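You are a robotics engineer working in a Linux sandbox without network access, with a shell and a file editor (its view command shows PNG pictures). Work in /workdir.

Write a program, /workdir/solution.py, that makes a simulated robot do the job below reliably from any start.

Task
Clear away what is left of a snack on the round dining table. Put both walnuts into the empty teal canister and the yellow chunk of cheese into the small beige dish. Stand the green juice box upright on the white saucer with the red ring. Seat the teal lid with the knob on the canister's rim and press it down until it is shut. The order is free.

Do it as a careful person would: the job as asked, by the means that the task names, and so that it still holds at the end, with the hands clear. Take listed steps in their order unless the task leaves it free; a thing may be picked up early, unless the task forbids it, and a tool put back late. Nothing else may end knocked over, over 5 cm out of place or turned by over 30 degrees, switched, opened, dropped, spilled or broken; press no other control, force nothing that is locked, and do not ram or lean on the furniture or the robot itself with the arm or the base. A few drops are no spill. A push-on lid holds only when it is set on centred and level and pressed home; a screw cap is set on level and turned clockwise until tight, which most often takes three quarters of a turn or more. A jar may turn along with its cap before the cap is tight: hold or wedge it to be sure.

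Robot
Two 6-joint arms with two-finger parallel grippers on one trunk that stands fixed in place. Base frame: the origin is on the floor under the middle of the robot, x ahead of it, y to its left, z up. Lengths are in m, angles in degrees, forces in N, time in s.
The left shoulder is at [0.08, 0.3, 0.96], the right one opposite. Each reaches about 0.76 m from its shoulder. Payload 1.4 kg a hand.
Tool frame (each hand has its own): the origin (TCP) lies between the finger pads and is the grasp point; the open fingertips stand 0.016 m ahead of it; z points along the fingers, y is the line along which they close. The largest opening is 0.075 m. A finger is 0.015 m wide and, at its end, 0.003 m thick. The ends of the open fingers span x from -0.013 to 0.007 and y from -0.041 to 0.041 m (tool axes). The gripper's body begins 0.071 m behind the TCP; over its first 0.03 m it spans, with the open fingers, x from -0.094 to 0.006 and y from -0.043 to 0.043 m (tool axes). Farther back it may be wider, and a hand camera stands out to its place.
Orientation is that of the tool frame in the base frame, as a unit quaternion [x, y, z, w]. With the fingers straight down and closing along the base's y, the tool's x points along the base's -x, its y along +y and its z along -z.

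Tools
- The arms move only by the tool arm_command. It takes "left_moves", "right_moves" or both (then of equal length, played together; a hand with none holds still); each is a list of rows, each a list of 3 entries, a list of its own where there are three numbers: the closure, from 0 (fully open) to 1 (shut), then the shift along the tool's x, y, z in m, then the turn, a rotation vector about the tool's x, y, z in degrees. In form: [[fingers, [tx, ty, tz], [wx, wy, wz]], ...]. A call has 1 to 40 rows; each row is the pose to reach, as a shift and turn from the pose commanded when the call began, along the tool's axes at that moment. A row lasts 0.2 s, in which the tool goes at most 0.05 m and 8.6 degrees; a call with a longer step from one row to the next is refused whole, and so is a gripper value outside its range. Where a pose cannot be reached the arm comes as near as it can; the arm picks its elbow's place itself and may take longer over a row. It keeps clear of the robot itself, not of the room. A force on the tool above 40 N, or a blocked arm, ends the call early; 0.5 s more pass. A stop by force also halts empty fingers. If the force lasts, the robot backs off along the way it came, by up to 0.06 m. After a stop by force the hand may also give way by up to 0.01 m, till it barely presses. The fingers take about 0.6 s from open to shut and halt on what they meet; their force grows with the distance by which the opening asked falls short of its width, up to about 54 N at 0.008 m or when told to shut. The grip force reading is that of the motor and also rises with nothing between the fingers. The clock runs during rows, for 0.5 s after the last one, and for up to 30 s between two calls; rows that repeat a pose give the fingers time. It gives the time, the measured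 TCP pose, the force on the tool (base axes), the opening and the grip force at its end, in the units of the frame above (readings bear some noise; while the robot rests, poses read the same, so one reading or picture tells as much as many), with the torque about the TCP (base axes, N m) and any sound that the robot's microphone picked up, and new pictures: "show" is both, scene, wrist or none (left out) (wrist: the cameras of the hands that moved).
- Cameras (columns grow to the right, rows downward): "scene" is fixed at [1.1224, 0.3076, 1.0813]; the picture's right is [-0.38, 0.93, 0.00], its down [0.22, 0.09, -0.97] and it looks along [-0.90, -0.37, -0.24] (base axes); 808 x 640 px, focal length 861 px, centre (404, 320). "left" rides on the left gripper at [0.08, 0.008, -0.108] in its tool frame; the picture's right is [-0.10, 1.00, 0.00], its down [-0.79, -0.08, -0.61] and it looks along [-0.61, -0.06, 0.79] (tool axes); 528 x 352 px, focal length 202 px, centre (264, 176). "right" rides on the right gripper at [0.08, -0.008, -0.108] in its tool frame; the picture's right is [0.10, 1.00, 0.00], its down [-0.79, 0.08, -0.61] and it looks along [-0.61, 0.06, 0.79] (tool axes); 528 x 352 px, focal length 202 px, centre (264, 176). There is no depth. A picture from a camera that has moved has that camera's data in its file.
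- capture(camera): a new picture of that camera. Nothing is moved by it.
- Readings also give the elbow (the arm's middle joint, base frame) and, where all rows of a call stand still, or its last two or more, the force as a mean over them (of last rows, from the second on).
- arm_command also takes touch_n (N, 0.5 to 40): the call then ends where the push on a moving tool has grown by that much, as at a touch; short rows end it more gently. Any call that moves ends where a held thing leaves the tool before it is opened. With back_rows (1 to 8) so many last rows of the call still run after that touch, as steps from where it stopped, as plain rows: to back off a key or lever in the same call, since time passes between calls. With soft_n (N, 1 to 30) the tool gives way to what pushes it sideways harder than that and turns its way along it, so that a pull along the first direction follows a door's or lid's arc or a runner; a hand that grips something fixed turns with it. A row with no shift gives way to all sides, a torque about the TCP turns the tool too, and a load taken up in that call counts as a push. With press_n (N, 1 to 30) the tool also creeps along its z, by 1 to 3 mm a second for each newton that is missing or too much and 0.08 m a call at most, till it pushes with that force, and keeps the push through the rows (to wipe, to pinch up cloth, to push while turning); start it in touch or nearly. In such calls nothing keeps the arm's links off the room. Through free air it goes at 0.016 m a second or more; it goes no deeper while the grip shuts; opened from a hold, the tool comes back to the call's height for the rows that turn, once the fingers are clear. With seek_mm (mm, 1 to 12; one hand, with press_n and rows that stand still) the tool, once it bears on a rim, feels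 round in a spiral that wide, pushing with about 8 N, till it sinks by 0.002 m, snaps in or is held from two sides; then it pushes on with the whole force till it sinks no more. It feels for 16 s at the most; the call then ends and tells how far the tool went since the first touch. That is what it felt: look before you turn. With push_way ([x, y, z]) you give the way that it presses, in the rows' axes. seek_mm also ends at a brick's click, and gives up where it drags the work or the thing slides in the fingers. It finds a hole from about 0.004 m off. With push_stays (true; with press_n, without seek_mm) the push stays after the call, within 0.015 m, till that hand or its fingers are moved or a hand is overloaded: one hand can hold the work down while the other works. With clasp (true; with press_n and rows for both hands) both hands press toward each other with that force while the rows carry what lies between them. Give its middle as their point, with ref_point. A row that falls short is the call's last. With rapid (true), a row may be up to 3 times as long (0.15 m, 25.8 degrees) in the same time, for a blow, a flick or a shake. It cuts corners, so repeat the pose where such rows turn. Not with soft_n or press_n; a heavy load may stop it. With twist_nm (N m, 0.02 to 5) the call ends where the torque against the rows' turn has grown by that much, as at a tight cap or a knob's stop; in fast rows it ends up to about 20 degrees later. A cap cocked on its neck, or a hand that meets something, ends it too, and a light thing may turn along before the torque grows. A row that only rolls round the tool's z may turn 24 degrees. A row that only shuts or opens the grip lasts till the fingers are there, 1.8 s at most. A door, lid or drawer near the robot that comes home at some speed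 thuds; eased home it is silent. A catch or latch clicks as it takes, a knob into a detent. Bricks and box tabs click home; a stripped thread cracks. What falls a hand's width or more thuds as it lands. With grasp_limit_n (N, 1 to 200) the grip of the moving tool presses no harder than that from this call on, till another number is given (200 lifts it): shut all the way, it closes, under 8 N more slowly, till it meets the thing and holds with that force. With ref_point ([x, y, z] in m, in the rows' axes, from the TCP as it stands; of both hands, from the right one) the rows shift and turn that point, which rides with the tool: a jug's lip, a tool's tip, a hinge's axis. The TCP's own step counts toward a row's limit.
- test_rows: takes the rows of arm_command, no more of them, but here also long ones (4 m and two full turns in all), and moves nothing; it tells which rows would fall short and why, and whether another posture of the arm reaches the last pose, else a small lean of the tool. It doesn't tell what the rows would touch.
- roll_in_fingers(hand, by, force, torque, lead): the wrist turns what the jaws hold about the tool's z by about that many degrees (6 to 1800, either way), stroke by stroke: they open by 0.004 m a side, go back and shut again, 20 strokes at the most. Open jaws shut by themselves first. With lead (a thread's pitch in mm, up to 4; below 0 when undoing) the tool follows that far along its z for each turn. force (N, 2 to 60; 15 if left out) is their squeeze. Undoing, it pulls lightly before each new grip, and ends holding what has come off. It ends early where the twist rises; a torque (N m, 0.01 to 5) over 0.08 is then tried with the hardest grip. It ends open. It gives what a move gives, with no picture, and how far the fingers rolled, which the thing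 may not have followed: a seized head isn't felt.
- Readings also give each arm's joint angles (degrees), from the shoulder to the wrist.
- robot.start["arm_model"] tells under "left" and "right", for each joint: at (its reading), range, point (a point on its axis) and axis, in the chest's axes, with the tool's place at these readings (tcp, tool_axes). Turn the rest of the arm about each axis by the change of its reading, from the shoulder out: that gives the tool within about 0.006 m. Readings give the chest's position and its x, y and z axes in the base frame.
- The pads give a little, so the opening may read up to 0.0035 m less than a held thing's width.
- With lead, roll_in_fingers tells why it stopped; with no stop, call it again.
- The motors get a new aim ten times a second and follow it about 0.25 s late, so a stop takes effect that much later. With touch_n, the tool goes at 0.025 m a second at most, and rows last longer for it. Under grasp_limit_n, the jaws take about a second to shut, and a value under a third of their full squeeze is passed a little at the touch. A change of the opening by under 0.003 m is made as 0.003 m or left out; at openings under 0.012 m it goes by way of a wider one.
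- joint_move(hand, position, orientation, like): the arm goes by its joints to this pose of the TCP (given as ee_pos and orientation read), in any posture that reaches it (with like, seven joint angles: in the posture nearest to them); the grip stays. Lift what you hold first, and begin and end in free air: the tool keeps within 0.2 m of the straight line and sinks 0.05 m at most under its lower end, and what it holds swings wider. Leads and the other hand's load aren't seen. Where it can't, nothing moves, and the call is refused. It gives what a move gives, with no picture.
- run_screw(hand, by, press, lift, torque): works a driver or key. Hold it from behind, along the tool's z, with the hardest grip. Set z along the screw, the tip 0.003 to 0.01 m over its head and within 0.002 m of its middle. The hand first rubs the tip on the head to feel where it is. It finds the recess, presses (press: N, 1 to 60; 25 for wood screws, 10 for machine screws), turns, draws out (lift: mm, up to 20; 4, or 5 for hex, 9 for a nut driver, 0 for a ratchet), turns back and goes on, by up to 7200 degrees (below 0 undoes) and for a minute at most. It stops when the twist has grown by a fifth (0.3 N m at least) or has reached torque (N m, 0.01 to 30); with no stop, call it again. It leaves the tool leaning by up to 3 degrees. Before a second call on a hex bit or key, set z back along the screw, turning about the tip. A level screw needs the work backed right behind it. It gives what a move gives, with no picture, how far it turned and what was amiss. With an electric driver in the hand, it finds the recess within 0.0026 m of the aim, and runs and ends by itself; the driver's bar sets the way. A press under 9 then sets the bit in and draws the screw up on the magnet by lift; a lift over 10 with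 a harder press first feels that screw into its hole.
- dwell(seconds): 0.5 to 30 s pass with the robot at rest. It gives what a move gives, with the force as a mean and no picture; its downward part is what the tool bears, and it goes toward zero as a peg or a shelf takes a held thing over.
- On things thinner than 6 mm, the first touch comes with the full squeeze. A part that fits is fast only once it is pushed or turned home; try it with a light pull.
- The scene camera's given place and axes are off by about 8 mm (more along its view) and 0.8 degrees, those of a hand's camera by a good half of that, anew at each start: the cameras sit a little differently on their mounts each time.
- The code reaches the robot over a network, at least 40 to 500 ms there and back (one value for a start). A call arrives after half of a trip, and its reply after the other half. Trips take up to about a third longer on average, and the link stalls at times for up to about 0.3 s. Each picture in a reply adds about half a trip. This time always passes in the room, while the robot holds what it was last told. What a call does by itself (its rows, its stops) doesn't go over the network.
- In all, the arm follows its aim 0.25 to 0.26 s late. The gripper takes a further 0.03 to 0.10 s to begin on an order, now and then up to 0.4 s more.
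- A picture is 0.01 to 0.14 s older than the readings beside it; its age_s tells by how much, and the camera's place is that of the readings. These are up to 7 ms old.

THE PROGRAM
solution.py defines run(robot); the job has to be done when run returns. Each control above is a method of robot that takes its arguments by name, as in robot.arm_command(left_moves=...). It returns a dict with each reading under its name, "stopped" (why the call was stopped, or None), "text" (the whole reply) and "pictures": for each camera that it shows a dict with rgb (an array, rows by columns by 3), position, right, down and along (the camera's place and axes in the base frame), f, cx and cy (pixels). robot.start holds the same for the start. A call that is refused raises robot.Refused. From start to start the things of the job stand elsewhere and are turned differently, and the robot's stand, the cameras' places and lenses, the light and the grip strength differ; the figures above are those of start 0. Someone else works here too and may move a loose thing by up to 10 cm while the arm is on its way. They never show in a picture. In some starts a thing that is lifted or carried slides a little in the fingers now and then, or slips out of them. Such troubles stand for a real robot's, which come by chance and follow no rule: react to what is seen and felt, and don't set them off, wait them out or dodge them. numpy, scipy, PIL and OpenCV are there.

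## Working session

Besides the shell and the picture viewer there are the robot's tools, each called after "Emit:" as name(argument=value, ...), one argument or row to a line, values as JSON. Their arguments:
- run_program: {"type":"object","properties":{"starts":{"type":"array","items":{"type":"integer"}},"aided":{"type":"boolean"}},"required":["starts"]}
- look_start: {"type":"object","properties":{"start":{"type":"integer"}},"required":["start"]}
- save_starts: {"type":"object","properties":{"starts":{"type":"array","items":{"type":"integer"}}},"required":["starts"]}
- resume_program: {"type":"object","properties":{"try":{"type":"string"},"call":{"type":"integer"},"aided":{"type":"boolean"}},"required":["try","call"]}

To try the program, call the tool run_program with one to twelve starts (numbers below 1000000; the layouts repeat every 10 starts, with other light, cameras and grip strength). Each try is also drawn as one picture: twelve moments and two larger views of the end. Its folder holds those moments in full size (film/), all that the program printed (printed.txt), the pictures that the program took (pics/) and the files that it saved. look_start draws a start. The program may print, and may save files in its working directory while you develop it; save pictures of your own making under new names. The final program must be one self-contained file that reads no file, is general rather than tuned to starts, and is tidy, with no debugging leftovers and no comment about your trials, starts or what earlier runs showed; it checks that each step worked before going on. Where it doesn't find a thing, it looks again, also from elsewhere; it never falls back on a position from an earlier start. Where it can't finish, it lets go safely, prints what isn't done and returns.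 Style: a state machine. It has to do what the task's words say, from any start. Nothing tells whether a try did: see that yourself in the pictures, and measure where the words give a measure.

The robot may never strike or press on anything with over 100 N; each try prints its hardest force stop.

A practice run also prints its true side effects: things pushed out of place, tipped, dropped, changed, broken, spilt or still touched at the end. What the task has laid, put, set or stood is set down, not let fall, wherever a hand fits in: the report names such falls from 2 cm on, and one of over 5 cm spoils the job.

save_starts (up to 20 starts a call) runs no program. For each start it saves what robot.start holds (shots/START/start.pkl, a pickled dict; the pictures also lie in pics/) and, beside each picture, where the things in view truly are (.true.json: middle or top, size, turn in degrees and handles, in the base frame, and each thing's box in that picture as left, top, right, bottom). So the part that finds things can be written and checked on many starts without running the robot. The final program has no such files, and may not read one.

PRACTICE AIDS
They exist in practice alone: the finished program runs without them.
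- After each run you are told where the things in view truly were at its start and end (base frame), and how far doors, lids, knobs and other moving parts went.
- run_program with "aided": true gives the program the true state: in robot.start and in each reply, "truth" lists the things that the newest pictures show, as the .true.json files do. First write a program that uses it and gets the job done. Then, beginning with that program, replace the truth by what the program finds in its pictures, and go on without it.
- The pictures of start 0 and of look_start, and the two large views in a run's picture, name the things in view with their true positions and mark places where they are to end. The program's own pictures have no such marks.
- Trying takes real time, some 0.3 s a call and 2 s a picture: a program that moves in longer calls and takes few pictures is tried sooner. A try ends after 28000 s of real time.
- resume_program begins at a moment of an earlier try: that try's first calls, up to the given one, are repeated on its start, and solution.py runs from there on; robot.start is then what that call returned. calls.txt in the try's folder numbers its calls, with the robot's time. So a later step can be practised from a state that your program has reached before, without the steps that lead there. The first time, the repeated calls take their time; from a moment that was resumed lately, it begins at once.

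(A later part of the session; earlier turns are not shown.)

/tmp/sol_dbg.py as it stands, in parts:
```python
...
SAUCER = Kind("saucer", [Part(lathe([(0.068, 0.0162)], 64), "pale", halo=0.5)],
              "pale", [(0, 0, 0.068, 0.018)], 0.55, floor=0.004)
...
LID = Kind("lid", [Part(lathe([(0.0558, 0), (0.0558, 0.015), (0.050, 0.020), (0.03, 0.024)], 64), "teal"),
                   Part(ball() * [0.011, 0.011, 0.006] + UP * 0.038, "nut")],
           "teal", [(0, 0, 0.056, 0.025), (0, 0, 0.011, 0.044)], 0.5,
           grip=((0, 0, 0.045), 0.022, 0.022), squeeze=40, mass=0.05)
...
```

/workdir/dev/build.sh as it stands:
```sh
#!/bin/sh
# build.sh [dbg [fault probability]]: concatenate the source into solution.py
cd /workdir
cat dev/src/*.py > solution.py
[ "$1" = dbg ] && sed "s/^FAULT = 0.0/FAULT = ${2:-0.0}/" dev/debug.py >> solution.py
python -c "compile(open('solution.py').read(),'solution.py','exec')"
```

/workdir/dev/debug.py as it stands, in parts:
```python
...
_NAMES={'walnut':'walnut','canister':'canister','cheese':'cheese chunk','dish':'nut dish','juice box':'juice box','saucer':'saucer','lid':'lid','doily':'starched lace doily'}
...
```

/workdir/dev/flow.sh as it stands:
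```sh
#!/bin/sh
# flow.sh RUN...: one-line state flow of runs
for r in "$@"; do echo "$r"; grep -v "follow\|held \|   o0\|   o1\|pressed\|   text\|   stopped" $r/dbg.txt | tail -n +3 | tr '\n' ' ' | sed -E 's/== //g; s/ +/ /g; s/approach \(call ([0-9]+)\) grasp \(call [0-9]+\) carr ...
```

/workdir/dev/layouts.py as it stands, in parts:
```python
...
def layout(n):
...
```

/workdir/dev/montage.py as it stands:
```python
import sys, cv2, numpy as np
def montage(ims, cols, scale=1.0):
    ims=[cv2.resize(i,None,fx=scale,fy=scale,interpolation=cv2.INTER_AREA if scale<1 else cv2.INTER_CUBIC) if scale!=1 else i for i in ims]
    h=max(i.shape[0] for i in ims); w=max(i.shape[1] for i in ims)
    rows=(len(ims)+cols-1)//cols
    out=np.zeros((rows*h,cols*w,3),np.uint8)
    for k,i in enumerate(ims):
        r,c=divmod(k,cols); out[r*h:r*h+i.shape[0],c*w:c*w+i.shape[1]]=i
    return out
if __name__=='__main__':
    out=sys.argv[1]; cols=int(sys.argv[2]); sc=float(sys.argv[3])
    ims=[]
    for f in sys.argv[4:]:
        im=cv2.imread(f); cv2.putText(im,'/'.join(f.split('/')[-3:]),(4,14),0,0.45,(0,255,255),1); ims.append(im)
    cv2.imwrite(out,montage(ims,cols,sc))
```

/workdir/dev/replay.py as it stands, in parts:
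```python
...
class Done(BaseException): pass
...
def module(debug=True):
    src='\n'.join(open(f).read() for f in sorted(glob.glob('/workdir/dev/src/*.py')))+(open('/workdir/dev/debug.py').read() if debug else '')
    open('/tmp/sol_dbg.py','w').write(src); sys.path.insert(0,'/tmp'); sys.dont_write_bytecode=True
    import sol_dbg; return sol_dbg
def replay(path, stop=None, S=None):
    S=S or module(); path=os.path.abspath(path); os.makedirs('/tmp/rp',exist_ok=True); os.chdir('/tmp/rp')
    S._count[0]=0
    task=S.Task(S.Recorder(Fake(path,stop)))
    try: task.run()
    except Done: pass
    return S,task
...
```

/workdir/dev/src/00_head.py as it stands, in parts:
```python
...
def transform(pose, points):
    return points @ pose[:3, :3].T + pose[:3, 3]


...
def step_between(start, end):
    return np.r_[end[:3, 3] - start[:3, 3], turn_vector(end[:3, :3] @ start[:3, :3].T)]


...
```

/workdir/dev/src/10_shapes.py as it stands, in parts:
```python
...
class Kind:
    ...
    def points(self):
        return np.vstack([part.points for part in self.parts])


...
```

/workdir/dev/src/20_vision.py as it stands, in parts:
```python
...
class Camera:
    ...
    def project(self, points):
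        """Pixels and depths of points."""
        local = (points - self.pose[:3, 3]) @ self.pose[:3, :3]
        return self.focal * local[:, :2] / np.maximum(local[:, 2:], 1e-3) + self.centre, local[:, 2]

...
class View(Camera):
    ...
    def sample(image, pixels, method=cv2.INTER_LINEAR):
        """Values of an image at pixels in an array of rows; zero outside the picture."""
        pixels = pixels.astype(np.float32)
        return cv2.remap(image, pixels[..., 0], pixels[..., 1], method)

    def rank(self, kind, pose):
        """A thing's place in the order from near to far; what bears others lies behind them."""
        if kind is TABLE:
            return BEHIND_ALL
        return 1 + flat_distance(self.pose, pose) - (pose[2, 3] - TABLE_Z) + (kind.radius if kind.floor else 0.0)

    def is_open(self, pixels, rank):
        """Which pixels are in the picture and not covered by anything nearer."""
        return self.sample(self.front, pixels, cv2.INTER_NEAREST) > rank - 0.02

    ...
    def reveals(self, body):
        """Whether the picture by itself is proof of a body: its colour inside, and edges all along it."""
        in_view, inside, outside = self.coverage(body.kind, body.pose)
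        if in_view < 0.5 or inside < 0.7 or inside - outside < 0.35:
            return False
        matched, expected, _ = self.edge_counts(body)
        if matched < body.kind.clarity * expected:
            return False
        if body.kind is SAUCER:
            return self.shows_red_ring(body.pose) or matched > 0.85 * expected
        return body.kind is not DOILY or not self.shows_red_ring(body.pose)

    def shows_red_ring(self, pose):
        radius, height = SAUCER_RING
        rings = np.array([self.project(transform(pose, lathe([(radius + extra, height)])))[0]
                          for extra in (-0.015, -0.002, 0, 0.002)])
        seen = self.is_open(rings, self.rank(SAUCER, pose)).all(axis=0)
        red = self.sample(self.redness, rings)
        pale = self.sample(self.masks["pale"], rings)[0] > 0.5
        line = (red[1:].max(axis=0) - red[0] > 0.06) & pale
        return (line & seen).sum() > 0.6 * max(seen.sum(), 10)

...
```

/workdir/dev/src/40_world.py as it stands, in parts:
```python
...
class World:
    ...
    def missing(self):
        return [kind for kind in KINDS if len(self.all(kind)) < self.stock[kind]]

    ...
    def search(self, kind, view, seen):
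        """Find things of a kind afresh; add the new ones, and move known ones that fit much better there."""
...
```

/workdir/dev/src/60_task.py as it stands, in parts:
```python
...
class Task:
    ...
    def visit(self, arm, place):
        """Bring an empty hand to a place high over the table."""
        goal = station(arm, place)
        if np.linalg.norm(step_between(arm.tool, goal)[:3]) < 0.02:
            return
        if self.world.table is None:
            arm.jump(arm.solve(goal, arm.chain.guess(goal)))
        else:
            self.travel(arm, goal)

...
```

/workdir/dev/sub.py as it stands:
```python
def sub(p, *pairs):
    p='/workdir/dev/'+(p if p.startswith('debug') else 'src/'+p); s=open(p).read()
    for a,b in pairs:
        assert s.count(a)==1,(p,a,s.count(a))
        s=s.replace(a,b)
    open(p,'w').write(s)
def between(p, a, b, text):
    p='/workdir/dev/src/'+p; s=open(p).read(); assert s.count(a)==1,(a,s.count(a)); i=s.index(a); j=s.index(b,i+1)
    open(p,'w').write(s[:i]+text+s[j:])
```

Emit:
run_program(
  starts=[50,51,52,53,54,55,56,57,58,59],
  aided=true,
)

```text
start 50: the program ran to its end; ended at 419 s after 232 calls; force stops 0; side effects: none; picture: runs/015_start50/film.png
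truly, at the start (base frame, m): walnut middle [0.424, 0.069, 0.755], turned 145.0 degrees; canister middle [0.477, 0.161, 0.807], turned 44.0 degrees; walnut middle [0.631, -0.086, 0.754], turned -94.0 degrees; cheese chunk middle [0.496, -0.252, 0.76], turned -5.0 degrees; nut dish middle [0.426, -0.303, 0.755], turned -101.0 degrees; juice box middle [0.389, -0.199, 0.799], turned 165.0 degrees; saucer middle [0.367, -0.039, 0.749], turned 59.0 degrees; lid middle [0.389, -0.199, 0.856], turned 165.0 degrees; lid middle [0.593, 0.246, 0.762], turned -45.0 degrees; starched lace doily middle [0.688, -0.245, 0.741], turned -53.0 degrees; crystal paperweight middle [0.701, -0.235, 0.782], turned -52.0 degrees
truly, at the end (base frame, m): canister middle [0.476, 0.161, 0.807], turned 44.0 degrees; cheese chunk middle [0.426, -0.304, 0.77], turned 1.0 degrees; nut dish middle [0.426, -0.303, 0.755], turned -101.0 degrees; juice box middle [0.364, -0.04, 0.803], turned -134.0 degrees; saucer middle [0.367, -0.039, 0.749], turned 59.0 degrees; lid middle [0.476, 0.161, 0.883], turned -44.0 degrees
The juice box has slid down in the fingers; it is put back and taken anew

start 51: the program ran to its end; ended at 408 s after 226 calls; force stops 0; side effects: none; picture: runs/015_start51/film.png
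truly, at the start (base frame, m): walnut middle [0.377, 0.122, 0.755], turned 51.0 degrees; canister middle [0.57, 0.154, 0.807], turned 51.0 degrees; walnut middle [0.598, 0.028, 0.754], turned -54.0 degrees; cheese chunk middle [0.469, -0.381, 0.76], turned -115.0 degrees; nut dish middle [0.416, -0.302, 0.755], turned -92.0 degrees; juice box middle [0.411, -0.149, 0.799], turned -50.0 degrees; saucer middle [0.475, -0.02, 0.749], turned 115.0 degrees; lid middle [0.411, -0.149, 0.856], turned -50.0 degrees; lid middle [0.628, 0.281, 0.762], turned -45.0 degrees; starched lace doily middle [0.723, -0.21, 0.741], turned -53.0 degrees; crystal paperweight middle [0.736, -0.2, 0.782], turned -52.0 degrees
truly, at the end (base frame, m): canister middle [0.57, 0.154, 0.807], turned 51.0 degrees; cheese chunk middle [0.416, -0.302, 0.77], turned -90.0 degrees; nut dish middle [0.416, -0.302, 0.755], turned -92.0 degrees; juice box middle [0.47, -0.016, 0.803], turned -32.0 degrees; saucer middle [0.475, -0.02, 0.749], turned 115.0 degrees

start 52: the program ran to its end; ended at 341 s after 200 calls; force stops 0; side effects: none; picture: runs/015_start52/film.png
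truly, at the start (base frame, m): walnut middle [0.409, 0.106, 0.755], turned -151.0 degrees; canister middle [0.521, 0.045, 0.807], turned -39.0 degrees; walnut middle [0.528, -0.155, 0.754], turned -101.0 degrees; cheese chunk middle [0.554, -0.289, 0.76], turned 132.0 degrees; nut dish middle [0.422, -0.387, 0.755], turned 6.0 degrees; juice box middle [0.398, -0.209, 0.799], turned 35.0 degrees; saucer middle [0.424, -0.074, 0.749], turned -43.0 degrees; lid middle [0.398, -0.209, 0.856], turned 35.0 degrees; lid middle [0.628, 0.211, 0.762], turned -45.0 degrees; starched lace doily middle [0.723, -0.281, 0.741], turned -53.0 degrees; crystal paperweight middle [0.736, -0.271, 0.782], turned -52.0 degrees
truly, at the end (base frame, m): canister middle [0.521, 0.044, 0.807], turned -39.0 degrees; cheese chunk middle [0.422, -0.387, 0.77], turned 165.0 degrees; nut dish middle [0.422, -0.387, 0.755], turned 6.0 degrees; juice box middle [0.416, -0.08, 0.803], turned 44.0 degrees; saucer middle [0.424, -0.074, 0.749], turned -43.0 degrees; lid middle [0.416, -0.08, 0.86], turned 44.0 degrees
GRASP: stopped in row 5 (left hand): the held thing left the tool; the commanded pose is n

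start 53: the program ran to its end; ended at 332 s after 189 calls; force stops 0; side effects: none; picture: runs/015_start53/film.png
truly, at the start (base frame, m): walnut middle [0.353, 0.151, 0.755], turned -111.0 degrees; canister middle [0.459, 0.216, 0.807], turned -136.0 degrees; walnut middle [0.642, 0.027, 0.754], turned 70.0 degrees; cheese chunk middle [0.415, -0.351, 0.76], turned 77.0 degrees; nut dish middle [0.333, -0.146, 0.755], turned -136.0 degrees; juice box middle [0.426, -0.206, 0.799], turned -119.0 degrees; saucer middle [0.396, 0.042, 0.749], turned -45.0 degrees; lid middle [0.426, -0.206, 0.856], turned -119.0 degrees; lid middle [0.593, 0.317, 0.762], turned -45.0 degrees; starched lace doily middle [0.688, -0.175, 0.741], turned -53.0 degrees; crystal paperweight middle [0.701, -0.165, 0.782], turned -52.0 degrees
truly, at the end (base frame, m): canister middle [0.459, 0.216, 0.807], turned -136.0 degrees; cheese chunk middle [0.333, -0.146, 0.77], turned 29.0 degrees; nut dish middle [0.333, -0.146, 0.755], turned -136.0 degrees; juice box middle [0.392, 0.04, 0.803], turned -135.0 degrees; saucer middle [0.396, 0.042, 0.749], turned -45.0 degrees; lid middle [0.459, 0.216, 0.883], turned -45.0 degrees

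start 54: the program ran to its end; ended at 307 s after 188 calls; force stops 0; side effects: none; picture: runs/015_start54/film.png
truly, at the start (base frame, m): walnut middle [0.378, 0.105, 0.755], turned -43.0 degrees; canister middle [0.46, 0.171, 0.807], turned -50.0 degrees; walnut middle [0.576, -0.111, 0.754], turned -108.0 degrees; cheese chunk middle [0.524, -0.214, 0.76], turned -63.0 degrees; nut dish middle [0.359, -0.259, 0.755], turned 29.0 degrees; juice box middle [0.489, -0.146, 0.799], turned 145.0 degrees; saucer middle [0.402, -0.05, 0.749], turned 146.0 degrees; lid middle [0.489, -0.146, 0.856], turned 145.0 degrees; lid middle [0.593, 0.246, 0.762], turned -45.0 degrees; starched lace doily middle [0.688, -0.245, 0.741], turned -53.0 degrees; crystal paperweight middle [0.701, -0.235, 0.782], turned -52.0 degrees
truly, at the end (base frame, m): canister middle [0.46, 0.171, 0.807], turned -50.0 degrees; cheese chunk middle [0.358, -0.258, 0.77], turned 0.0 degrees; nut dish middle [0.359, -0.259, 0.755], turned 29.0 degrees; juice box middle [0.399, -0.052, 0.803], turned -149.0 degrees; saucer middle [0.402, -0.05, 0.749], turned 146.0 degrees; lid middle [0.46, 0.171, 0.883], turned -29.0 degrees

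start 55: the program ran to its end; ended at 316 s after 185 calls; force stops 0; side effects: none; picture: runs/015_start55/film.png
truly, at the start (base frame, m): walnut middle [0.454, 0.225, 0.755], turned 0.0 degrees; canister middle [0.519, 0.116, 0.807], turned -131.0 degrees; walnut middle [0.558, -0.078, 0.754], turned -7.0 degrees; cheese chunk middle [0.393, -0.245, 0.76], turned 130.0 degrees; nut dish middle [0.405, -0.387, 0.755], turned -129.0 degrees; juice box middle [0.488, -0.246, 0.799], turned -27.0 degrees; saucer middle [0.414, -0.051, 0.749], turned 123.0 degrees; lid middle [0.488, -0.246, 0.856], turned -27.0 degrees; lid middle [0.593, 0.246, 0.762], turned -45.0 degrees; starched lace doily middle [0.688, -0.245, 0.741], turned -53.0 degrees; crystal paperweight middle [0.701, -0.235, 0.782], turned -52.0 degrees
truly, at the end (base frame, m): canister middle [0.519, 0.116, 0.807], turned -131.0 degrees; cheese chunk middle [0.404, -0.386, 0.77], turned 164.0 degrees; nut dish middle [0.404, -0.387, 0.755], turned -128.0 degrees; juice box middle [0.407, -0.053, 0.803], turned 33.0 degrees; saucer middle [0.414, -0.051, 0.749], turned 123.0 degrees

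start 56: the program ran to its end; ended at 313 s after 185 calls; force stops 0; side effects: none; picture: runs/015_start56/film.png
truly, at the start (base frame, m): walnut middle [0.332, 0.154, 0.755], turned -128.0 degrees; canister middle [0.403, 0.216, 0.807], turned 137.0 degrees; walnut middle [0.542, -0.086, 0.754], turned 161.0 degrees; cheese chunk middle [0.39, -0.296, 0.76], turned 49.0 degrees; nut dish middle [0.438, -0.198, 0.755], turned 145.0 degrees; juice box middle [0.317, -0.109, 0.799], turned 149.0 degrees; saucer middle [0.363, 0.022, 0.749], turned -134.0 degrees; lid middle [0.317, -0.109, 0.856], turned 149.0 degrees; lid middle [0.557, 0.281, 0.762], turned -45.0 degrees; starched lace doily middle [0.652, -0.21, 0.741], turned -53.0 degrees; crystal paperweight middle [0.665, -0.2, 0.782], turned -52.0 degrees; round dining table middle [0.729, -0.088, 0.37], turned -35.0 degrees
truly, at the end (base frame, m): canister middle [0.403, 0.216, 0.807], turned 137.0 degrees; cheese chunk middle [0.438, -0.198, 0.77], turned 15.0 degrees; nut dish middle [0.438, -0.198, 0.755], turned 145.0 degrees; juice box middle [0.361, 0.024, 0.803], turned 134.0 degrees; saucer middle [0.363, 0.022, 0.749], turned -134.0 degrees; lid middle [0.403, 0.216, 0.883], turned -30.0 degrees

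start 57: the program ran to its end; ended at 344 s after 187 calls; force stops 0; side effects: none; picture: runs/015_start57/film.png
truly, at the start (base frame, m): walnut middle [0.397, 0.103, 0.755], turned 112.0 degrees; canister middle [0.478, 0.181, 0.807], turned -52.0 degrees; walnut middle [0.52, 0.02, 0.754], turned 55.0 degrees; cheese chunk middle [0.491, -0.413, 0.76], turned -143.0 degrees; nut dish middle [0.353, -0.248, 0.755], turned -178.0 degrees; juice box middle [0.455, -0.298, 0.799], turned -79.0 degrees; saucer middle [0.368, -0.036, 0.749], turned 59.0 degrees; lid middle [0.455, -0.298, 0.856], turned -79.0 degrees; lid middle [0.593, 0.246, 0.762], turned -45.0 degrees; starched lace doily middle [0.688, -0.245, 0.741], turned -53.0 degrees; crystal paperweight middle [0.701, -0.235, 0.782], turned -52.0 degrees
truly, at the end (base frame, m): canister middle [0.478, 0.181, 0.807], turned -52.0 degrees; cheese chunk middle [0.352, -0.248, 0.77], turned -166.0 degrees; nut dish middle [0.353, -0.248, 0.755], turned -178.0 degrees; juice box middle [0.364, -0.039, 0.803], turned -45.0 degrees; saucer middle [0.368, -0.036, 0.749], turned 59.0 degrees; lid middle [0.478, 0.181, 0.883], turned -15.0 degrees

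start 58: the program ran to its end; ended at 360 s after 188 calls; force stops 0; side effects: none; picture: runs/015_start58/film.png
truly, at the start (base frame, m): walnut middle [0.329, 0.047, 0.755], turned 36.0 degrees; canister middle [0.466, 0.162, 0.807], turned -149.0 degrees; walnut middle [0.598, 0.062, 0.754], turned 138.0 degrees; cheese chunk middle [0.391, -0.333, 0.76], turned 148.0 degrees; nut dish middle [0.327, -0.204, 0.755], turned 158.0 degrees; juice box middle [0.464, -0.221, 0.799], turned -6.0 degrees; saucer middle [0.409, -0.064, 0.749], turned -23.0 degrees; lid middle [0.464, -0.221, 0.856], turned -6.0 degrees; lid middle [0.593, 0.246, 0.762], turned -45.0 degrees; starched lace doily middle [0.688, -0.245, 0.741], turned -53.0 degrees; crystal paperweight middle [0.701, -0.235, 0.782], turned -52.0 degrees
truly, at the end (base frame, m): canister middle [0.466, 0.162, 0.807], turned -149.0 degrees; cheese chunk middle [0.327, -0.204, 0.77], turned -164.0 degrees; nut dish middle [0.327, -0.204, 0.755], turned 157.0 degrees; juice box middle [0.403, -0.068, 0.803], turned 31.0 degrees; saucer middle [0.409, -0.064, 0.749], turned -23.0 degrees; lid middle [0.466, 0.162, 0.883], turned -45.0 degrees

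start 59: the program ran to its end; ended at 309 s after 191 calls; force stops 0; side effects: none; picture: runs/015_start59/film.png
truly, at the start (base frame, m): walnut middle [0.407, 0.067, 0.755], turned -178.0 degrees; canister middle [0.532, 0.042, 0.807], turned 137.0 degrees; walnut middle [0.569, -0.1, 0.754], turned 60.0 degrees; cheese chunk middle [0.554, -0.274, 0.76], turned 96.0 degrees; nut dish middle [0.403, -0.345, 0.755], turned -147.0 degrees; juice box middle [0.462, -0.216, 0.799], turned -90.0 degrees; saucer middle [0.431, -0.064, 0.749], turned -45.0 degrees; lid middle [0.462, -0.216, 0.856], turned -90.0 degrees; lid middle [0.628, 0.211, 0.762], turned -45.0 degrees; starched lace doily middle [0.723, -0.281, 0.741], turned -53.0 degrees; crystal paperweight middle [0.736, -0.271, 0.782], turned -52.0 degrees
truly, at the end (base frame, m): canister middle [0.532, 0.042, 0.807], turned 137.0 degrees; cheese chunk middle [0.402, -0.345, 0.77], turned 165.0 degrees; nut dish middle [0.403, -0.345, 0.755], turned -147.0 degrees; juice box middle [0.428, -0.063, 0.803], turned -147.0 degrees; saucer middle [0.431, -0.064, 0.749], turned -45.0 degrees
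```

```bash
cd /workdir/dev; PYTHONPATH=. python /tmp/e.py && grep -n "ABANDON" src/60_task.py; cd ..; python dev/events.py runs/015_* | grep -v "SLIDE" | cut -c1-160; grep -c "Not done" runs/015_*/dbg.txt | tr '\n' ' '
```

```text
30:    ABANDON = auto()
300:            return State.CARRY if self.plan.stopover and self.carries < 2 * MOST_CARRIES else State.ABANDON
408:            return State.CARRY if self.carries < 2 * MOST_CARRIES else State.ABANDON
runs/015_start50
  65:thud
  211:snap
runs/015_start51
  102:thud
  205:snap
runs/015_start52
  114:thud
  150:STOP stopped in row 5 (left hand): the held thing left the tool; the comman
  179:snap
runs/015_start53
  168:snap
runs/015_start54
  167:snap
runs/015_start55
  114:thud
  164:snap
runs/015_start56
  115:thud
  164:snap
runs/015_start57
  166:snap
runs/015_start58
  167:snap
runs/015_start59
  94:thud
  170:snap
runs/015_start50/dbg.txt:0 runs/015_start51/dbg.txt:0 runs/015_start52/dbg.txt:0 runs/015_start53/dbg.txt:0 runs/015_start54/dbg.txt:0 runs/015_start55/dbg.txt:0 runs/015_start56/dbg.txt:0 runs/015_start57/dbg.txt:0 runs/015_start58/dbg.txt:0 runs/015_start59/dbg.txt:0 
```

```bash
cd /workdir; W=900 sh dev/flow.sh runs/015_start5[012]; cat dev/events.py
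```

```text
runs/015_start50
walnut[42.2 6.6] left y53 t39 c4.77 AGCS@46 ck juice box[ 38.4 -20.3] right y-15 t10 c1.79 approach@68 grasp@73 The juice box has slid down in the fingers; it is put back and taken anew carry@81 set_down@82 ck juice box[ 38.1 -20.5] right y14 t18 c1.74 AGCS@92 ck cheese[ 49.3 -25.7] right y-5 t10 c2.21 AGCS@116 ck walnut[63. -9.1] right y47 t32 c2.25 AGCS@141 ck walnut[50.9 1.3] left y-24 t18 c2.67 AGCS@163 ck lid[59.5 24.2] left y-15 t18 c1.81 AGCS@188 press@209 ck choose@218 verify@218 choose@231 finish@231 

runs/015_start51
choose@46 survey@46 juice box[ 41.2 -15.2] left y-49 t32 c1.93 AGCS@56 ck walnut[37.9 12.1] left y48 t10 c2.29 AGCS@82 ck cheese[ 46.7 -38.7] right y-25 t18 c2.63 AGCS@105 ck walnut[60. 2.3] right y57 t39 c3.90 AGCS@130 ck walnut[45.1 10.2] left y-74 t18 c3.21 AGCS@151 ck lid[63.2 27.8] left y-15 t32 c1.94 AGCS@176 press@203 ck choose@212 verify@212 choose@225 finish@225 

runs/015_start52
juice box[ 40. -20.9] right y35 t18 c1.78 AGCS@46 ck cheese[ 55.7 -29.1] right y-48 t18 c2.14 AGCS@70 ck walnut[ 53. -15.6] right y57 t18 c2.24 AGCS@94 ck walnut[41.3 10.5] left y-30 t32 c2.98 AGCS@117 ck lid[63.2 20.9] left y-15 t25 c1.85 approach@140 grasp@144 recover@150 lid[63.3 20.7] left y-15 t25 c1.86 AGCS@155 press@177 ck choose@186 verify@186 choose@199 finish@199 

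"""events.py RUN...: true slides in the fingers and moves of things not held, from aided logs"""
import sys, pickle, numpy as np
from scipy.spatial.transform import Rotation as R
np.set_printoptions(precision=0,suppress=True)
def events(path):
    start,log=pickle.load(open(path+'/log.pkl','rb')); out=[]
    known=[dict(t) for t in start.get('truth') or [] if t['size'][0]>.029]; held={}; last=start; recent={}
    for i,(n,k,r) in enumerate(log,1):
        if isinstance(r,str): continue
        if r.get('heard'): out.append(f"{i}:{r['heard']}")
        if r.get('stopped'): out.append(f"{i}:STOP {r['stopped'][:70]}")
        if 'left_ee_pos' in r: last=r
        T=[t for t in r.get('truth') or [] if t['size'][0]>.029 and 'doily' not in t['name']]
        for t in T:
            o=next((o for o in known if o['name']==t['name'] and o['size']==t['size']),None)
            if o is None: known.append(dict(t)); continue
            c=np.array(t['centre']); hand=None
            for s in ('left','right'):
                loc=R.from_quat(last[s+'_orientation']).inv().apply(c-last[s+'_ee_pos'])
                if last[s+'_grasp_force']>2 and np.linalg.norm(loc)<.075 and abs(loc[1])<.02 and t['name'] in ('walnut','lid','cheese chunk','juice box'): hand=s; break
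            if hand:
                recent[id(o)]=i
                if id(o) in held:
                    d=loc-held[id(o)]
                    if np.linalg.norm(d)>.006:
                        w=R.from_quat(last[hand+'_orientation']).apply(d)
                        out.append(f"{i}:SLIDE {t['name']} tool{d*1e3} base{w*1e3} tilt {o['tilt']}->{t['tilt']} gap {last[hand+'_finger_gap']*1e3:.1f} F {last[hand+'_grasp_force']}"); held[id(o)]=loc
                else: held[id(o)]=loc
            else:
                held.pop(id(o),None); d=c-o['centre']
                inside=t['name']=='walnut' and any(q['name']=='canister' and np.linalg.norm(np.subtract(q['centre'],c)[:2])<.05 for q in known)
                if (np.linalg.norm(d)>.004 or abs(t['tilt']-o['tilt'])>4) and not inside:
                    out.append(f"{i}:{'released' if i-recent.get(id(o),-9)<3 else 'MOVED'} {t['name']} {d*1e3} yaw {o['yaw']:.0f}->{t['yaw']:.0f} tilt {t['tilt']}")
            o.update(t)
    return out
if __name__=='__main__':
    for p in sys.argv[1:]: print(p); print('  '+'\n  '.join(events(p)))
```

```bash
cd /workdir; python dev/events.py runs/015_* runs/014_* | awk '/^runs/ {r=$0} /SLIDE/ {print r, $0}' | cut -c6-160 | python -c "
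import sys,re
for l in sys.stdin:
    m=re.search(r'base\[([^\]]*)\]',l); v=[float(x) for x in m.group(1).split()]
    if v[2]<-7: print(l.rstrip())"; awk '/== grasp \(call 144/,/== approach \(call 155/' runs/015_start52/dbg.txt | cut -c1-200; awk '/== calibrate/,/== approach/' runs/015_start51/dbg.txt | cut -c1-200 | grep -v follow
```

```text
015_start50   79:SLIDE juice box tool[11. -2. 23.] base[ -6.   1. -24.] tilt 0->1 gap 35.9 F 10.1
015_start52   150:SLIDE lid tool[14. -2. 28.] base[ -1.  -2. -31.] tilt 0->0 gap 0.0 F 14.6
015_start59   161:SLIDE lid tool[ 8. -1.  6.] base[-5.  2. -9.] tilt 0->2 gap 20.3 F 36.3
== grasp (call 144)
      follow 5 err [-0.7  0.3 -1.4] 0.3° F [2.  0.2 2.3]
   o039 left wob [0.2 1.1 0.3] canister(2.9,-1.2) lid(4.2,-1.6) doily@0.719,-0.281
      follow 1 err [-0.8  0.2  0.1] 0.3° F [-2.1  1.   0.7]
   stopped 150 stopped in row 5 (left hand): the held thing left the tool; the commanded pose is now the measured one
   text 150 ['stopped in row 5 (left hand): the held thing left the tool; the commanded pose is now the measured one']
GRASP: stopped in row 5 (left hand): the held thing left the tool; the commanded pose is now the measured one
== recover (call 150)
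   o040 left wob [ 0.   0.5 -0.7] canister(2.9,-1.2) doily@0.719,-0.281 lid(5.0,-2.0)
== choose (call 155)
   lid [63.3 20.7] left yaw -15 tilt 25 cost 1.86 1.6s
== approach (call 155)
== calibrate (call 0)
   juice box(1.7,-2.8,1°) lid(5.1,-1.1) saucer(1.8,-2.3) cheese(0.6,-5.5,0°) walnut(2.0,-0.4,-3°) walnut(2.1,-3.6,-30°) dish(1.2,-4.2) doily(-3.8,-1.3)
== choose (call 46)
== survey (call 46)
   o014 left wob [ 0.3  0.6 -0.1] lid(4.9,-1.4) saucer(1.8,-2.5) walnut(2.0,-0.7,-3°)
   o015 left wob [ 0.4 -0.5 -0.2] juice box(1.3,-2.9,1°) lid(4.8,-1.3) saucer(1.5,-2.3) walnut(1.7,-0.5,-3°) doily@0.718,-0.212
   o016 left wob [ 0.6  0.8 -0.8] juice box(1.2,-3.0,1°) lid(4.6,-1.8) saucer(1.5,-2.5) walnut(1.8,-0.7,-3°) walnut(1.6,-4.1,-31°) canister(3.4,-1.8)
== choose (call 56)
   juice box [ 41.2 -15.2] left yaw -49 tilt 32 cost 1.93 13.1s
== approach (call 56)
```

```bash
cd /workdir; cat dev/replay.py dev/ds.py dev/dataset.py dev/lib.py; ls dev/data; python dev/montage.py /tmp/m.png 4 0.35 runs/015_start51/o00[0-7].jpg
```

```text
"""replay.py RUN [stop]: run the present source (with debug prints) against a recorded log; overlays go to /tmp/rp"""
import sys, os, pickle, glob, cv2, numpy as np
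class Done(BaseException): pass
class Fake:
    class Refused(Exception): pass
    def __init__(self, path, stop=None):
        self.start, self.log = pickle.load(open(path+'/log.pkl','rb')); self.i=0; self.stop=stop
    def __getattr__(self, name):
        def call(**kw):
            while True:
                if self.i>=len(self.log) or self.stop and self.i>=self.stop: raise Done('end')
                n,k,r=self.log[self.i]
                if n==name: break
                if name in('dwell','capture'): self.i+=1; continue      # skip motions that we did not ask for
                if n in ('dwell','capture'):                               # extra motion: stay put
                    return dict(next(r for n,k,r in self.log[self.i::-1] if n!='capture' and isinstance(r,dict)),stopped=None,text='')
                break
            self.i+=1
            if isinstance(r,str): raise self.Refused(r)
            return dict(r,pictures={c:dict(v,rgb=cv2.imdecode(v['rgb'],1)) for c,v in r['pictures'].items()})
        return call
def module(debug=True):
    src='\n'.join(open(f).read() for f in sorted(glob.glob('/workdir/dev/src/*.py')))+(open('/workdir/dev/debug.py').read() if debug else '')
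    open('/tmp/sol_dbg.py','w').write(src); sys.path.insert(0,'/tmp'); sys.dont_write_bytecode=True
    import sol_dbg; return sol_dbg
def replay(path, stop=None, S=None):
    S=S or module(); path=os.path.abspath(path); os.makedirs('/tmp/rp',exist_ok=True); os.chdir('/tmp/rp')
    S._count[0]=0
    task=S.Task(S.Recorder(Fake(path,stop)))
    try: task.run()
    except Done: pass
    return S,task
if __name__=='__main__':
    S,task=replay(sys.argv[1], int(sys.argv[2]) if len(sys.argv)>2 else None)
    print([(b.kind.name,b.support,(b.pose[:2,3]*100).round(1).tolist()) for b in task.world.things])
import sys, pickle, glob, cv2, numpy as np
sys.path.insert(0,'/workdir/dev')
import replay as RP
S=RP.module(False)
K={k.name:k for k in (*S.KINDS,S.DOILY)}
def frames(pattern='*', first=14):
    for f in sorted(glob.glob('/workdir/dev/data/'+pattern+'.pkl')):
        dish=None
        for r in pickle.load(open(f,'rb')):
            if r['n']<first: continue
            v=S.View(dict(rgb=cv2.imdecode(r['png'],1),f=r['f'],cx=r['c'][0]+.5,cy=r['c'][1]+.5),r['pose'])
            v.hand=np.unpackbits(r['hand'])[:v.hand.size].reshape(v.hand.shape)>0
            bodies=[S.standing(K[n],p,.002) for n,p,s in r['bodies']]
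            for b,(n,p,s) in zip(bodies,r['bodies']): b.was_seen=s; b.support=5
            d=[b for b in bodies if b.kind is S.DISH]
            if d: dish=d[0].pose
            elif dish is not None: bodies.append(S.standing(S.DISH,dish,.002)); bodies[-1].was_seen=False; bodies[-1].support=5
            v.arrange(bodies)
            yield f.split('/')[-1][:-4]+':%d'%r['n'],v,bodies,r
def crop(v,b,size=110,text=''):
    px=v.project(S.transform(b.pose,b.kind.points()))[0]; c=px.mean(0); s=max(np.ptp(px,axis=0).max()*1.5,24)
    M=np.array([[size/s,0,size/2-c[0]*size/s],[0,size/s,size/2-c[1]*size/s]])
    im=cv2.warpAffine(v.rgb.astype(np.uint8)[...,::-1],M,(size,size),flags=cv2.INTER_CUBIC)
    for p in b.kind.parts:
        for u in v.outline(S.transform(b.pose,p.points),24)[1]: cv2.circle(im,tuple(np.round(M@np.r_[u,1]).astype(int).tolist()),0,(0,0,255),-1)
    for k,t in enumerate(text.split('\n')): cv2.putText(im,t,(1,9+10*k),0,.32,(0,255,255),1)
    return im
"""dataset.py RUN...: replay and store, for each look, the picture, the final camera pose, the hand mask and the bodies"""
import sys, os, pickle, io, contextlib, cv2, numpy as np
sys.path.insert(0,'/workdir/dev')
import replay as RP
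S=RP.module(); S.SAVE[0]=False; S.FAULT=float(os.environ.get("FAULT",0)); STOP=int(os.environ.get("STOP",0)) or None
old=S.World.observe; rec=[]
def obs(self, shot, view, *a, **k):
    before=[(b.kind.name,b.pose.copy()) for b in self.things]
    seen=old(self,shot,view,*a,**k)
    if len(k.get('kinds',S.KINDS))>4:
        rec.append(dict(png=cv2.imencode('.png',view.rgb.astype(np.uint8))[1],f=view.focal,c=view.centre,pose=view.pose.copy(),hand=np.packbits(view.hand),
            table=self.table.pose.copy(),before=before,bodies=[(b.kind.name,b.pose.copy(),b in seen) for b in self.things],truth=shot.arm.robot.truth,side=shot.arm.side,n=len(rec)))
    return seen
S.World.observe=obs
for p in [os.path.abspath(p) for p in sys.argv[1:]]:
    rec.clear()
    with contextlib.redirect_stdout(io.StringIO()): RP.replay(p,STOP,S)
    pickle.dump(rec,open('/workdir/dev/data/'+os.path.basename(p)+'.pkl','wb')); print(p,len(rec),flush=True)
"""import the program's source as a module"""
import glob, sys, types
def load(extra=()):
    src='\n'.join(open(f).read() for f in sorted(glob.glob('/workdir/dev/src/*.py')))
    open('/tmp/sol_all.py','w').write(src)
    sys.path.insert(0,'/tmp')
    import importlib
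    if 'sol_all' in sys.modules: del sys.modules['sol_all']
    sys.dont_write_bytecode=True
    return importlib.import_module('sol_all')
011_start22.pkl
011_start24.pkl
011_start25.pkl
011_start27.pkl
011_start29.pkl
011_start36.pkl
012_start22.pkl
012_start27.pkl
012_start29.pkl
012_start33.pkl
013_start40.pkl
013_start41.pkl
013_start44.pkl
013_start48.pkl
```

View /tmp/m.png

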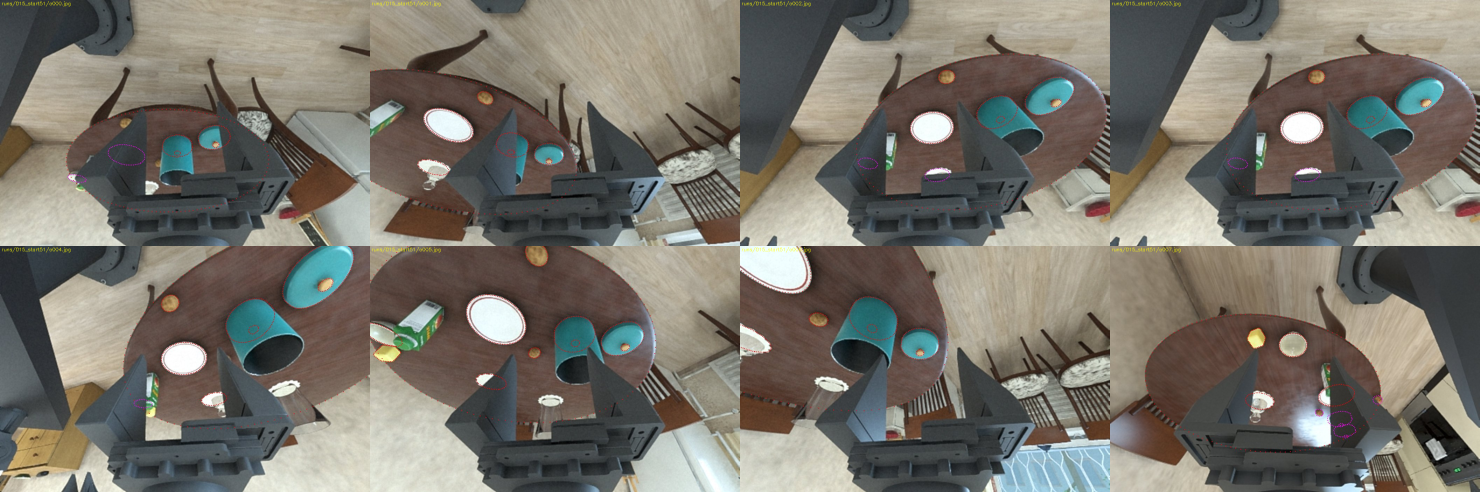

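```bash
cd /workdir/dev; cat > /tmp/e.py <<'EOF'
from sub import *
sub('60_task.py',("""        if np.linalg.norm(step_between(arm.tool, goal)[:3]) < 0.02:
            return
""","""        if np.linalg.norm(step_between(arm.tool, goal) * [1, 1, 1, 0.2, 0.2, 0.2]) < 0.03:
            return
"""))
sub('20_vision.py',("""        if body.kind is SAUCER:
            return self.shows_red_ring(body.pose) or matched > 0.85 * expected
""","""        if body.kind is LID:
            return self.shows_knob(body.pose)
        if body.kind is SAUCER:
            return self.shows_red_ring(body.pose) or matched > 0.85 * expected
"""),("""    def shows_red_ring(self, pose):""","""    def shows_knob(self, pose):
        pixels = self.project(transform(pose, LID.parts[1].points[::12]))[0]
        pixels = (pixels + pixels.mean(axis=0))[None] / 2
        return (self.is_open(pixels, self.rank(LID, pose)) * (1 - self.sample(self.masks["teal"], pixels))).mean() > 0.5

    def shows_red_ring(self, pose):"""))
EOF
PYTHONPATH=. python /tmp/e.py; cat > t_begin.py <<'EOF'
"""t_begin.py RUN...: replay calibration only; report what is missing or false"""
import sys, os, io, contextlib, numpy as np
sys.path.insert(0,'/workdir/dev')
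import replay as RP
from layouts import layout
S=RP.module(); S.SAVE[0]=False
def stop(self): raise RP.Done()
S.Task.choose=stop
for p in [os.path.abspath(p) for p in sys.argv[1:]]:
    with contextlib.redirect_stdout(io.StringIO()): _,task=RP.replay(p,None,S)
    T=layout(int(p.split('start')[-1])); w=task.world; out=[]; errs=[]
    for b in w.things:
        c=[t for t in T if t['name']==S._NAMES[b.kind.name] and t['size'][0]>.029]
        e=min([np.linalg.norm(np.array(t['centre'][:2])-b.pose[:2,3]) for t in c] or [9])
        if b.kind is not S.DOILY: errs.append(e)
        out.append(f"{b.kind.name[:3]}{b.support}"+('!' if e>.02 and b.kind is not S.DOILY else ''))
    print(os.path.basename(p),' '.join(out),'max err %.1f'%(max(errs)*1e3),'MISSING' if w.missing() else '',[k.name for k in w.missing()] or '',flush=True)
EOF
cd ..; (python dev/t_begin.py runs/015_* runs/014_* > /tmp/a.txt &) ; sleep 2; python dev/t_begin.py runs/011_* runs/012_* runs/010_* > /tmp/b.txt; sleep 20; cat /tmp/a.txt /tmp/b.txt
```

```text
015_start50 can9 jui6 lid9 sau9 che9 wal9 wal5 dis9 doi6 max err 6.8  
015_start51 can9 jui5 lid9 sau9 che7 wal9 wal4 dis9 doi5 max err 3.9  
015_start52 can9 jui7 lid9 sau9 che8 wal9 wal9 dis8 doi5 max err 3.0  
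015_start53 can9 jui7 lid6 sau9 che6 wal7 wal4 dis9 doi7 max err 7.6  
015_start54 can9 jui6 lid9 sau9 che7 wal9 wal5 dis8 doi7 max err 4.1  
015_start55 can9 jui6 lid9 sau9 che7 wal9 wal9 dis6 doi6 doi3 max err 12.1  
015_start56 can9 jui8 lid9 sau9 che3 wal9 wal7 dis9 doi9 doi3 max err 9.0  
015_start57 can9 jui6 lid9 sau9 che3 wal9 wal9 dis7 doi9 max err 19.8  
015_start58 can9 jui9 lid9 sau9 che5 wal8 wal4 dis9 doi9 max err 8.7  
015_start59 can9 jui7 lid9 sau9 che9 wal9 wal6 dis9 doi6 max err 5.4  
014_start40 can9 jui7 lid9 sau9 che9 wal9 wal5 dis9 doi7 max err 9.2  
014_start41 can9 jui5 lid9 sau9 che6 wal8 wal4 dis9 doi6 max err 4.8  
014_start44 can9 jui6 lid9 sau9 che7 wal9 wal4 dis9 doi6 doi3 max err 4.1  
014_start48 can9 jui9 lid9 sau9 che7 wal9 wal3 dis9 doi8 max err 6.9  
011_start22 can9 jui7 lid9 sau9 che8 wal9 wal9 dis6 doi9 max err 2.4  
011_start24 can9 jui6 lid9 sau9 che7 wal9 wal3 dis8 doi5 doi2 max err 3.0  
011_start25 can9 jui7 lid9 sau9 che6 wal9 wal7 dis6 doi4 max err 13.2  
011_start27 can9 jui5 lid9 sau9 che3 wal9 wal9 dis7 doi8 max err 19.6  
011_start29 can9 jui6 lid9 sau9 che9 wal9 wal3 dis8 doi7 max err 6.6  
011_start36 can9 jui7 lid9 sau9 che6 wal9 wal7 dis9 doi9 doi3 max err 6.9  
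012_start22 can9 jui6 lid9 sau9 che8 wal9 wal9 dis7 doi9 max err 2.8  
012_start27 can9 jui6 lid9 sau9 che3 wal9 wal9 dis7 doi8 max err 19.4  
012_start29 can9 jui6 lid9 sau9 che9 wal9 wal4 dis8 doi7 max err 5.9  
012_start33 can9 jui4 lid9 sau9 che4 wal6 wal5 dis9 doi7 max err 7.3  
010_start13 can9 jui6 lid8 sau9 che4 wal7 wal5 dis9 doi7 max err 7.2  
010_start20 can9 jui7 lid9 sau9 che9 wal9 wal4 dis9 doi6 doi2 max err 9.3  
010_start21 can9 jui7 lid9 sau9 che7 wal8 wal3 dis9 doi5 max err 7.8  
010_start8 can9 jui9 lid9 sau9 che6 wal8 wal3 dis9 doi9 max err 8.8  
```

```bash
cd /workdir; grep -n "cheese\|canister(.*cheese" runs/015_start57/dbg.txt | cut -c1-220 | head; grep "dish(" runs/015_start55/dbg.txt | head -2 | cut -c1-220; sh dev/build.sh dbg
```

```text
2:   canister(16.8,-0.9) juice box(18.8,-2.9,-1°) lid(17.0,-0.8) saucer(17.4,-2.1) cheese(19.4,-3.5,-0°) walnut(17.0,-1.7,-1°) walnut(18.8,-1.3,-15°) dish(17.8,-3.3) doily(12.5,1.2)
8:   o014 right wob [-0.  -0.6  0.1] canister(16.7,-1.0) juice box(19.1,-3.0,-1°) lid@0.610,0.245 saucer(17.3,-2.3) cheese(19.3,-3.9,-0°) walnut(18.9,-1.4,-11°) doily(12.5,1.0)
11:   o015 right wob [-0.1 -0.6  0. ] juice box(19.9,-2.9,-0°) lid@0.610,0.245 cheese(20.1,-3.9,0°) walnut(19.2,-1.1,0°) dish(18.1,-3.3)
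15:   o016 right wob [-0.3 -0.1  0.2] lid@0.610,0.246 cheese(20.5,-4.0,0°) walnut(19.4,-0.9,2°) dish(18.2,-3.2)
30:   cheese [ 51.1 -41.8] right yaw 37 tilt 18 cost 2.15 5.5s
33:   o020 right wob [ 0.3  0.6 -0.3] canister(17.5,0.4) lid@0.611,0.247 saucer(18.3,-1.0) cheese(21.2,-2.9,0°) walnut(17.8,-0.4,0°) walnut(20.2,0.2,1°) dish(18.9,-2.2) doily(14.0,2.4) juice box(17.4,-3.7,4°)
36:   o021 right wob [-0.1  0.3 -0.1] canister(17.6,0.3) saucer(18.4,-1.0) cheese(21.1,-2.6,0°) walnut(17.8,-0.5,0°) walnut(20.2,0.2,1°) juice box(17.5,-3.5,4°)
39:   held fit d [-0.9  0.1 -0.2] [-0.2  0.2 -0.2] lean 1.2 z 25.9 gap 30.0 cheese(21.7,-2.9,1°) [([0.765, 0.807], 1)]
43:   held same d [0. 0. 0.] [0. 0. 0.] lean 0.5 z 52.4 gap 30.0 cheese(21.2,-1.1,1°) [([0.792, 0.833], 0)]
47:   held same d [0. 0. 0.] [0. 0. 0.] lean 0.3 z 44.7 gap 30.0 cheese(20.3,-2.4,1°) [([0.784, 0.825], 0)]
   canister(-10.7,-1.3) juice box(-8.8,-2.7,1°) lid(-10.5,-1.1) saucer(-10.5,-2.1) cheese(-9.8,-2.8,0°) walnut(-11.8,-1.4,-2°) walnut(-9.3,-2.8,-7°) dish(-9.1,-3.6) doily(-16.3,-3.1) doily(219.5,170.5)
   o014 right wob [-0.1 -0.   0.1] juice box(-8.6,-2.9,1°) walnut(-9.2,-2.6,-4°) dish(-9.0,-3.8) doily(-16.1,-3.3) doily(219.4,170.6)
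```

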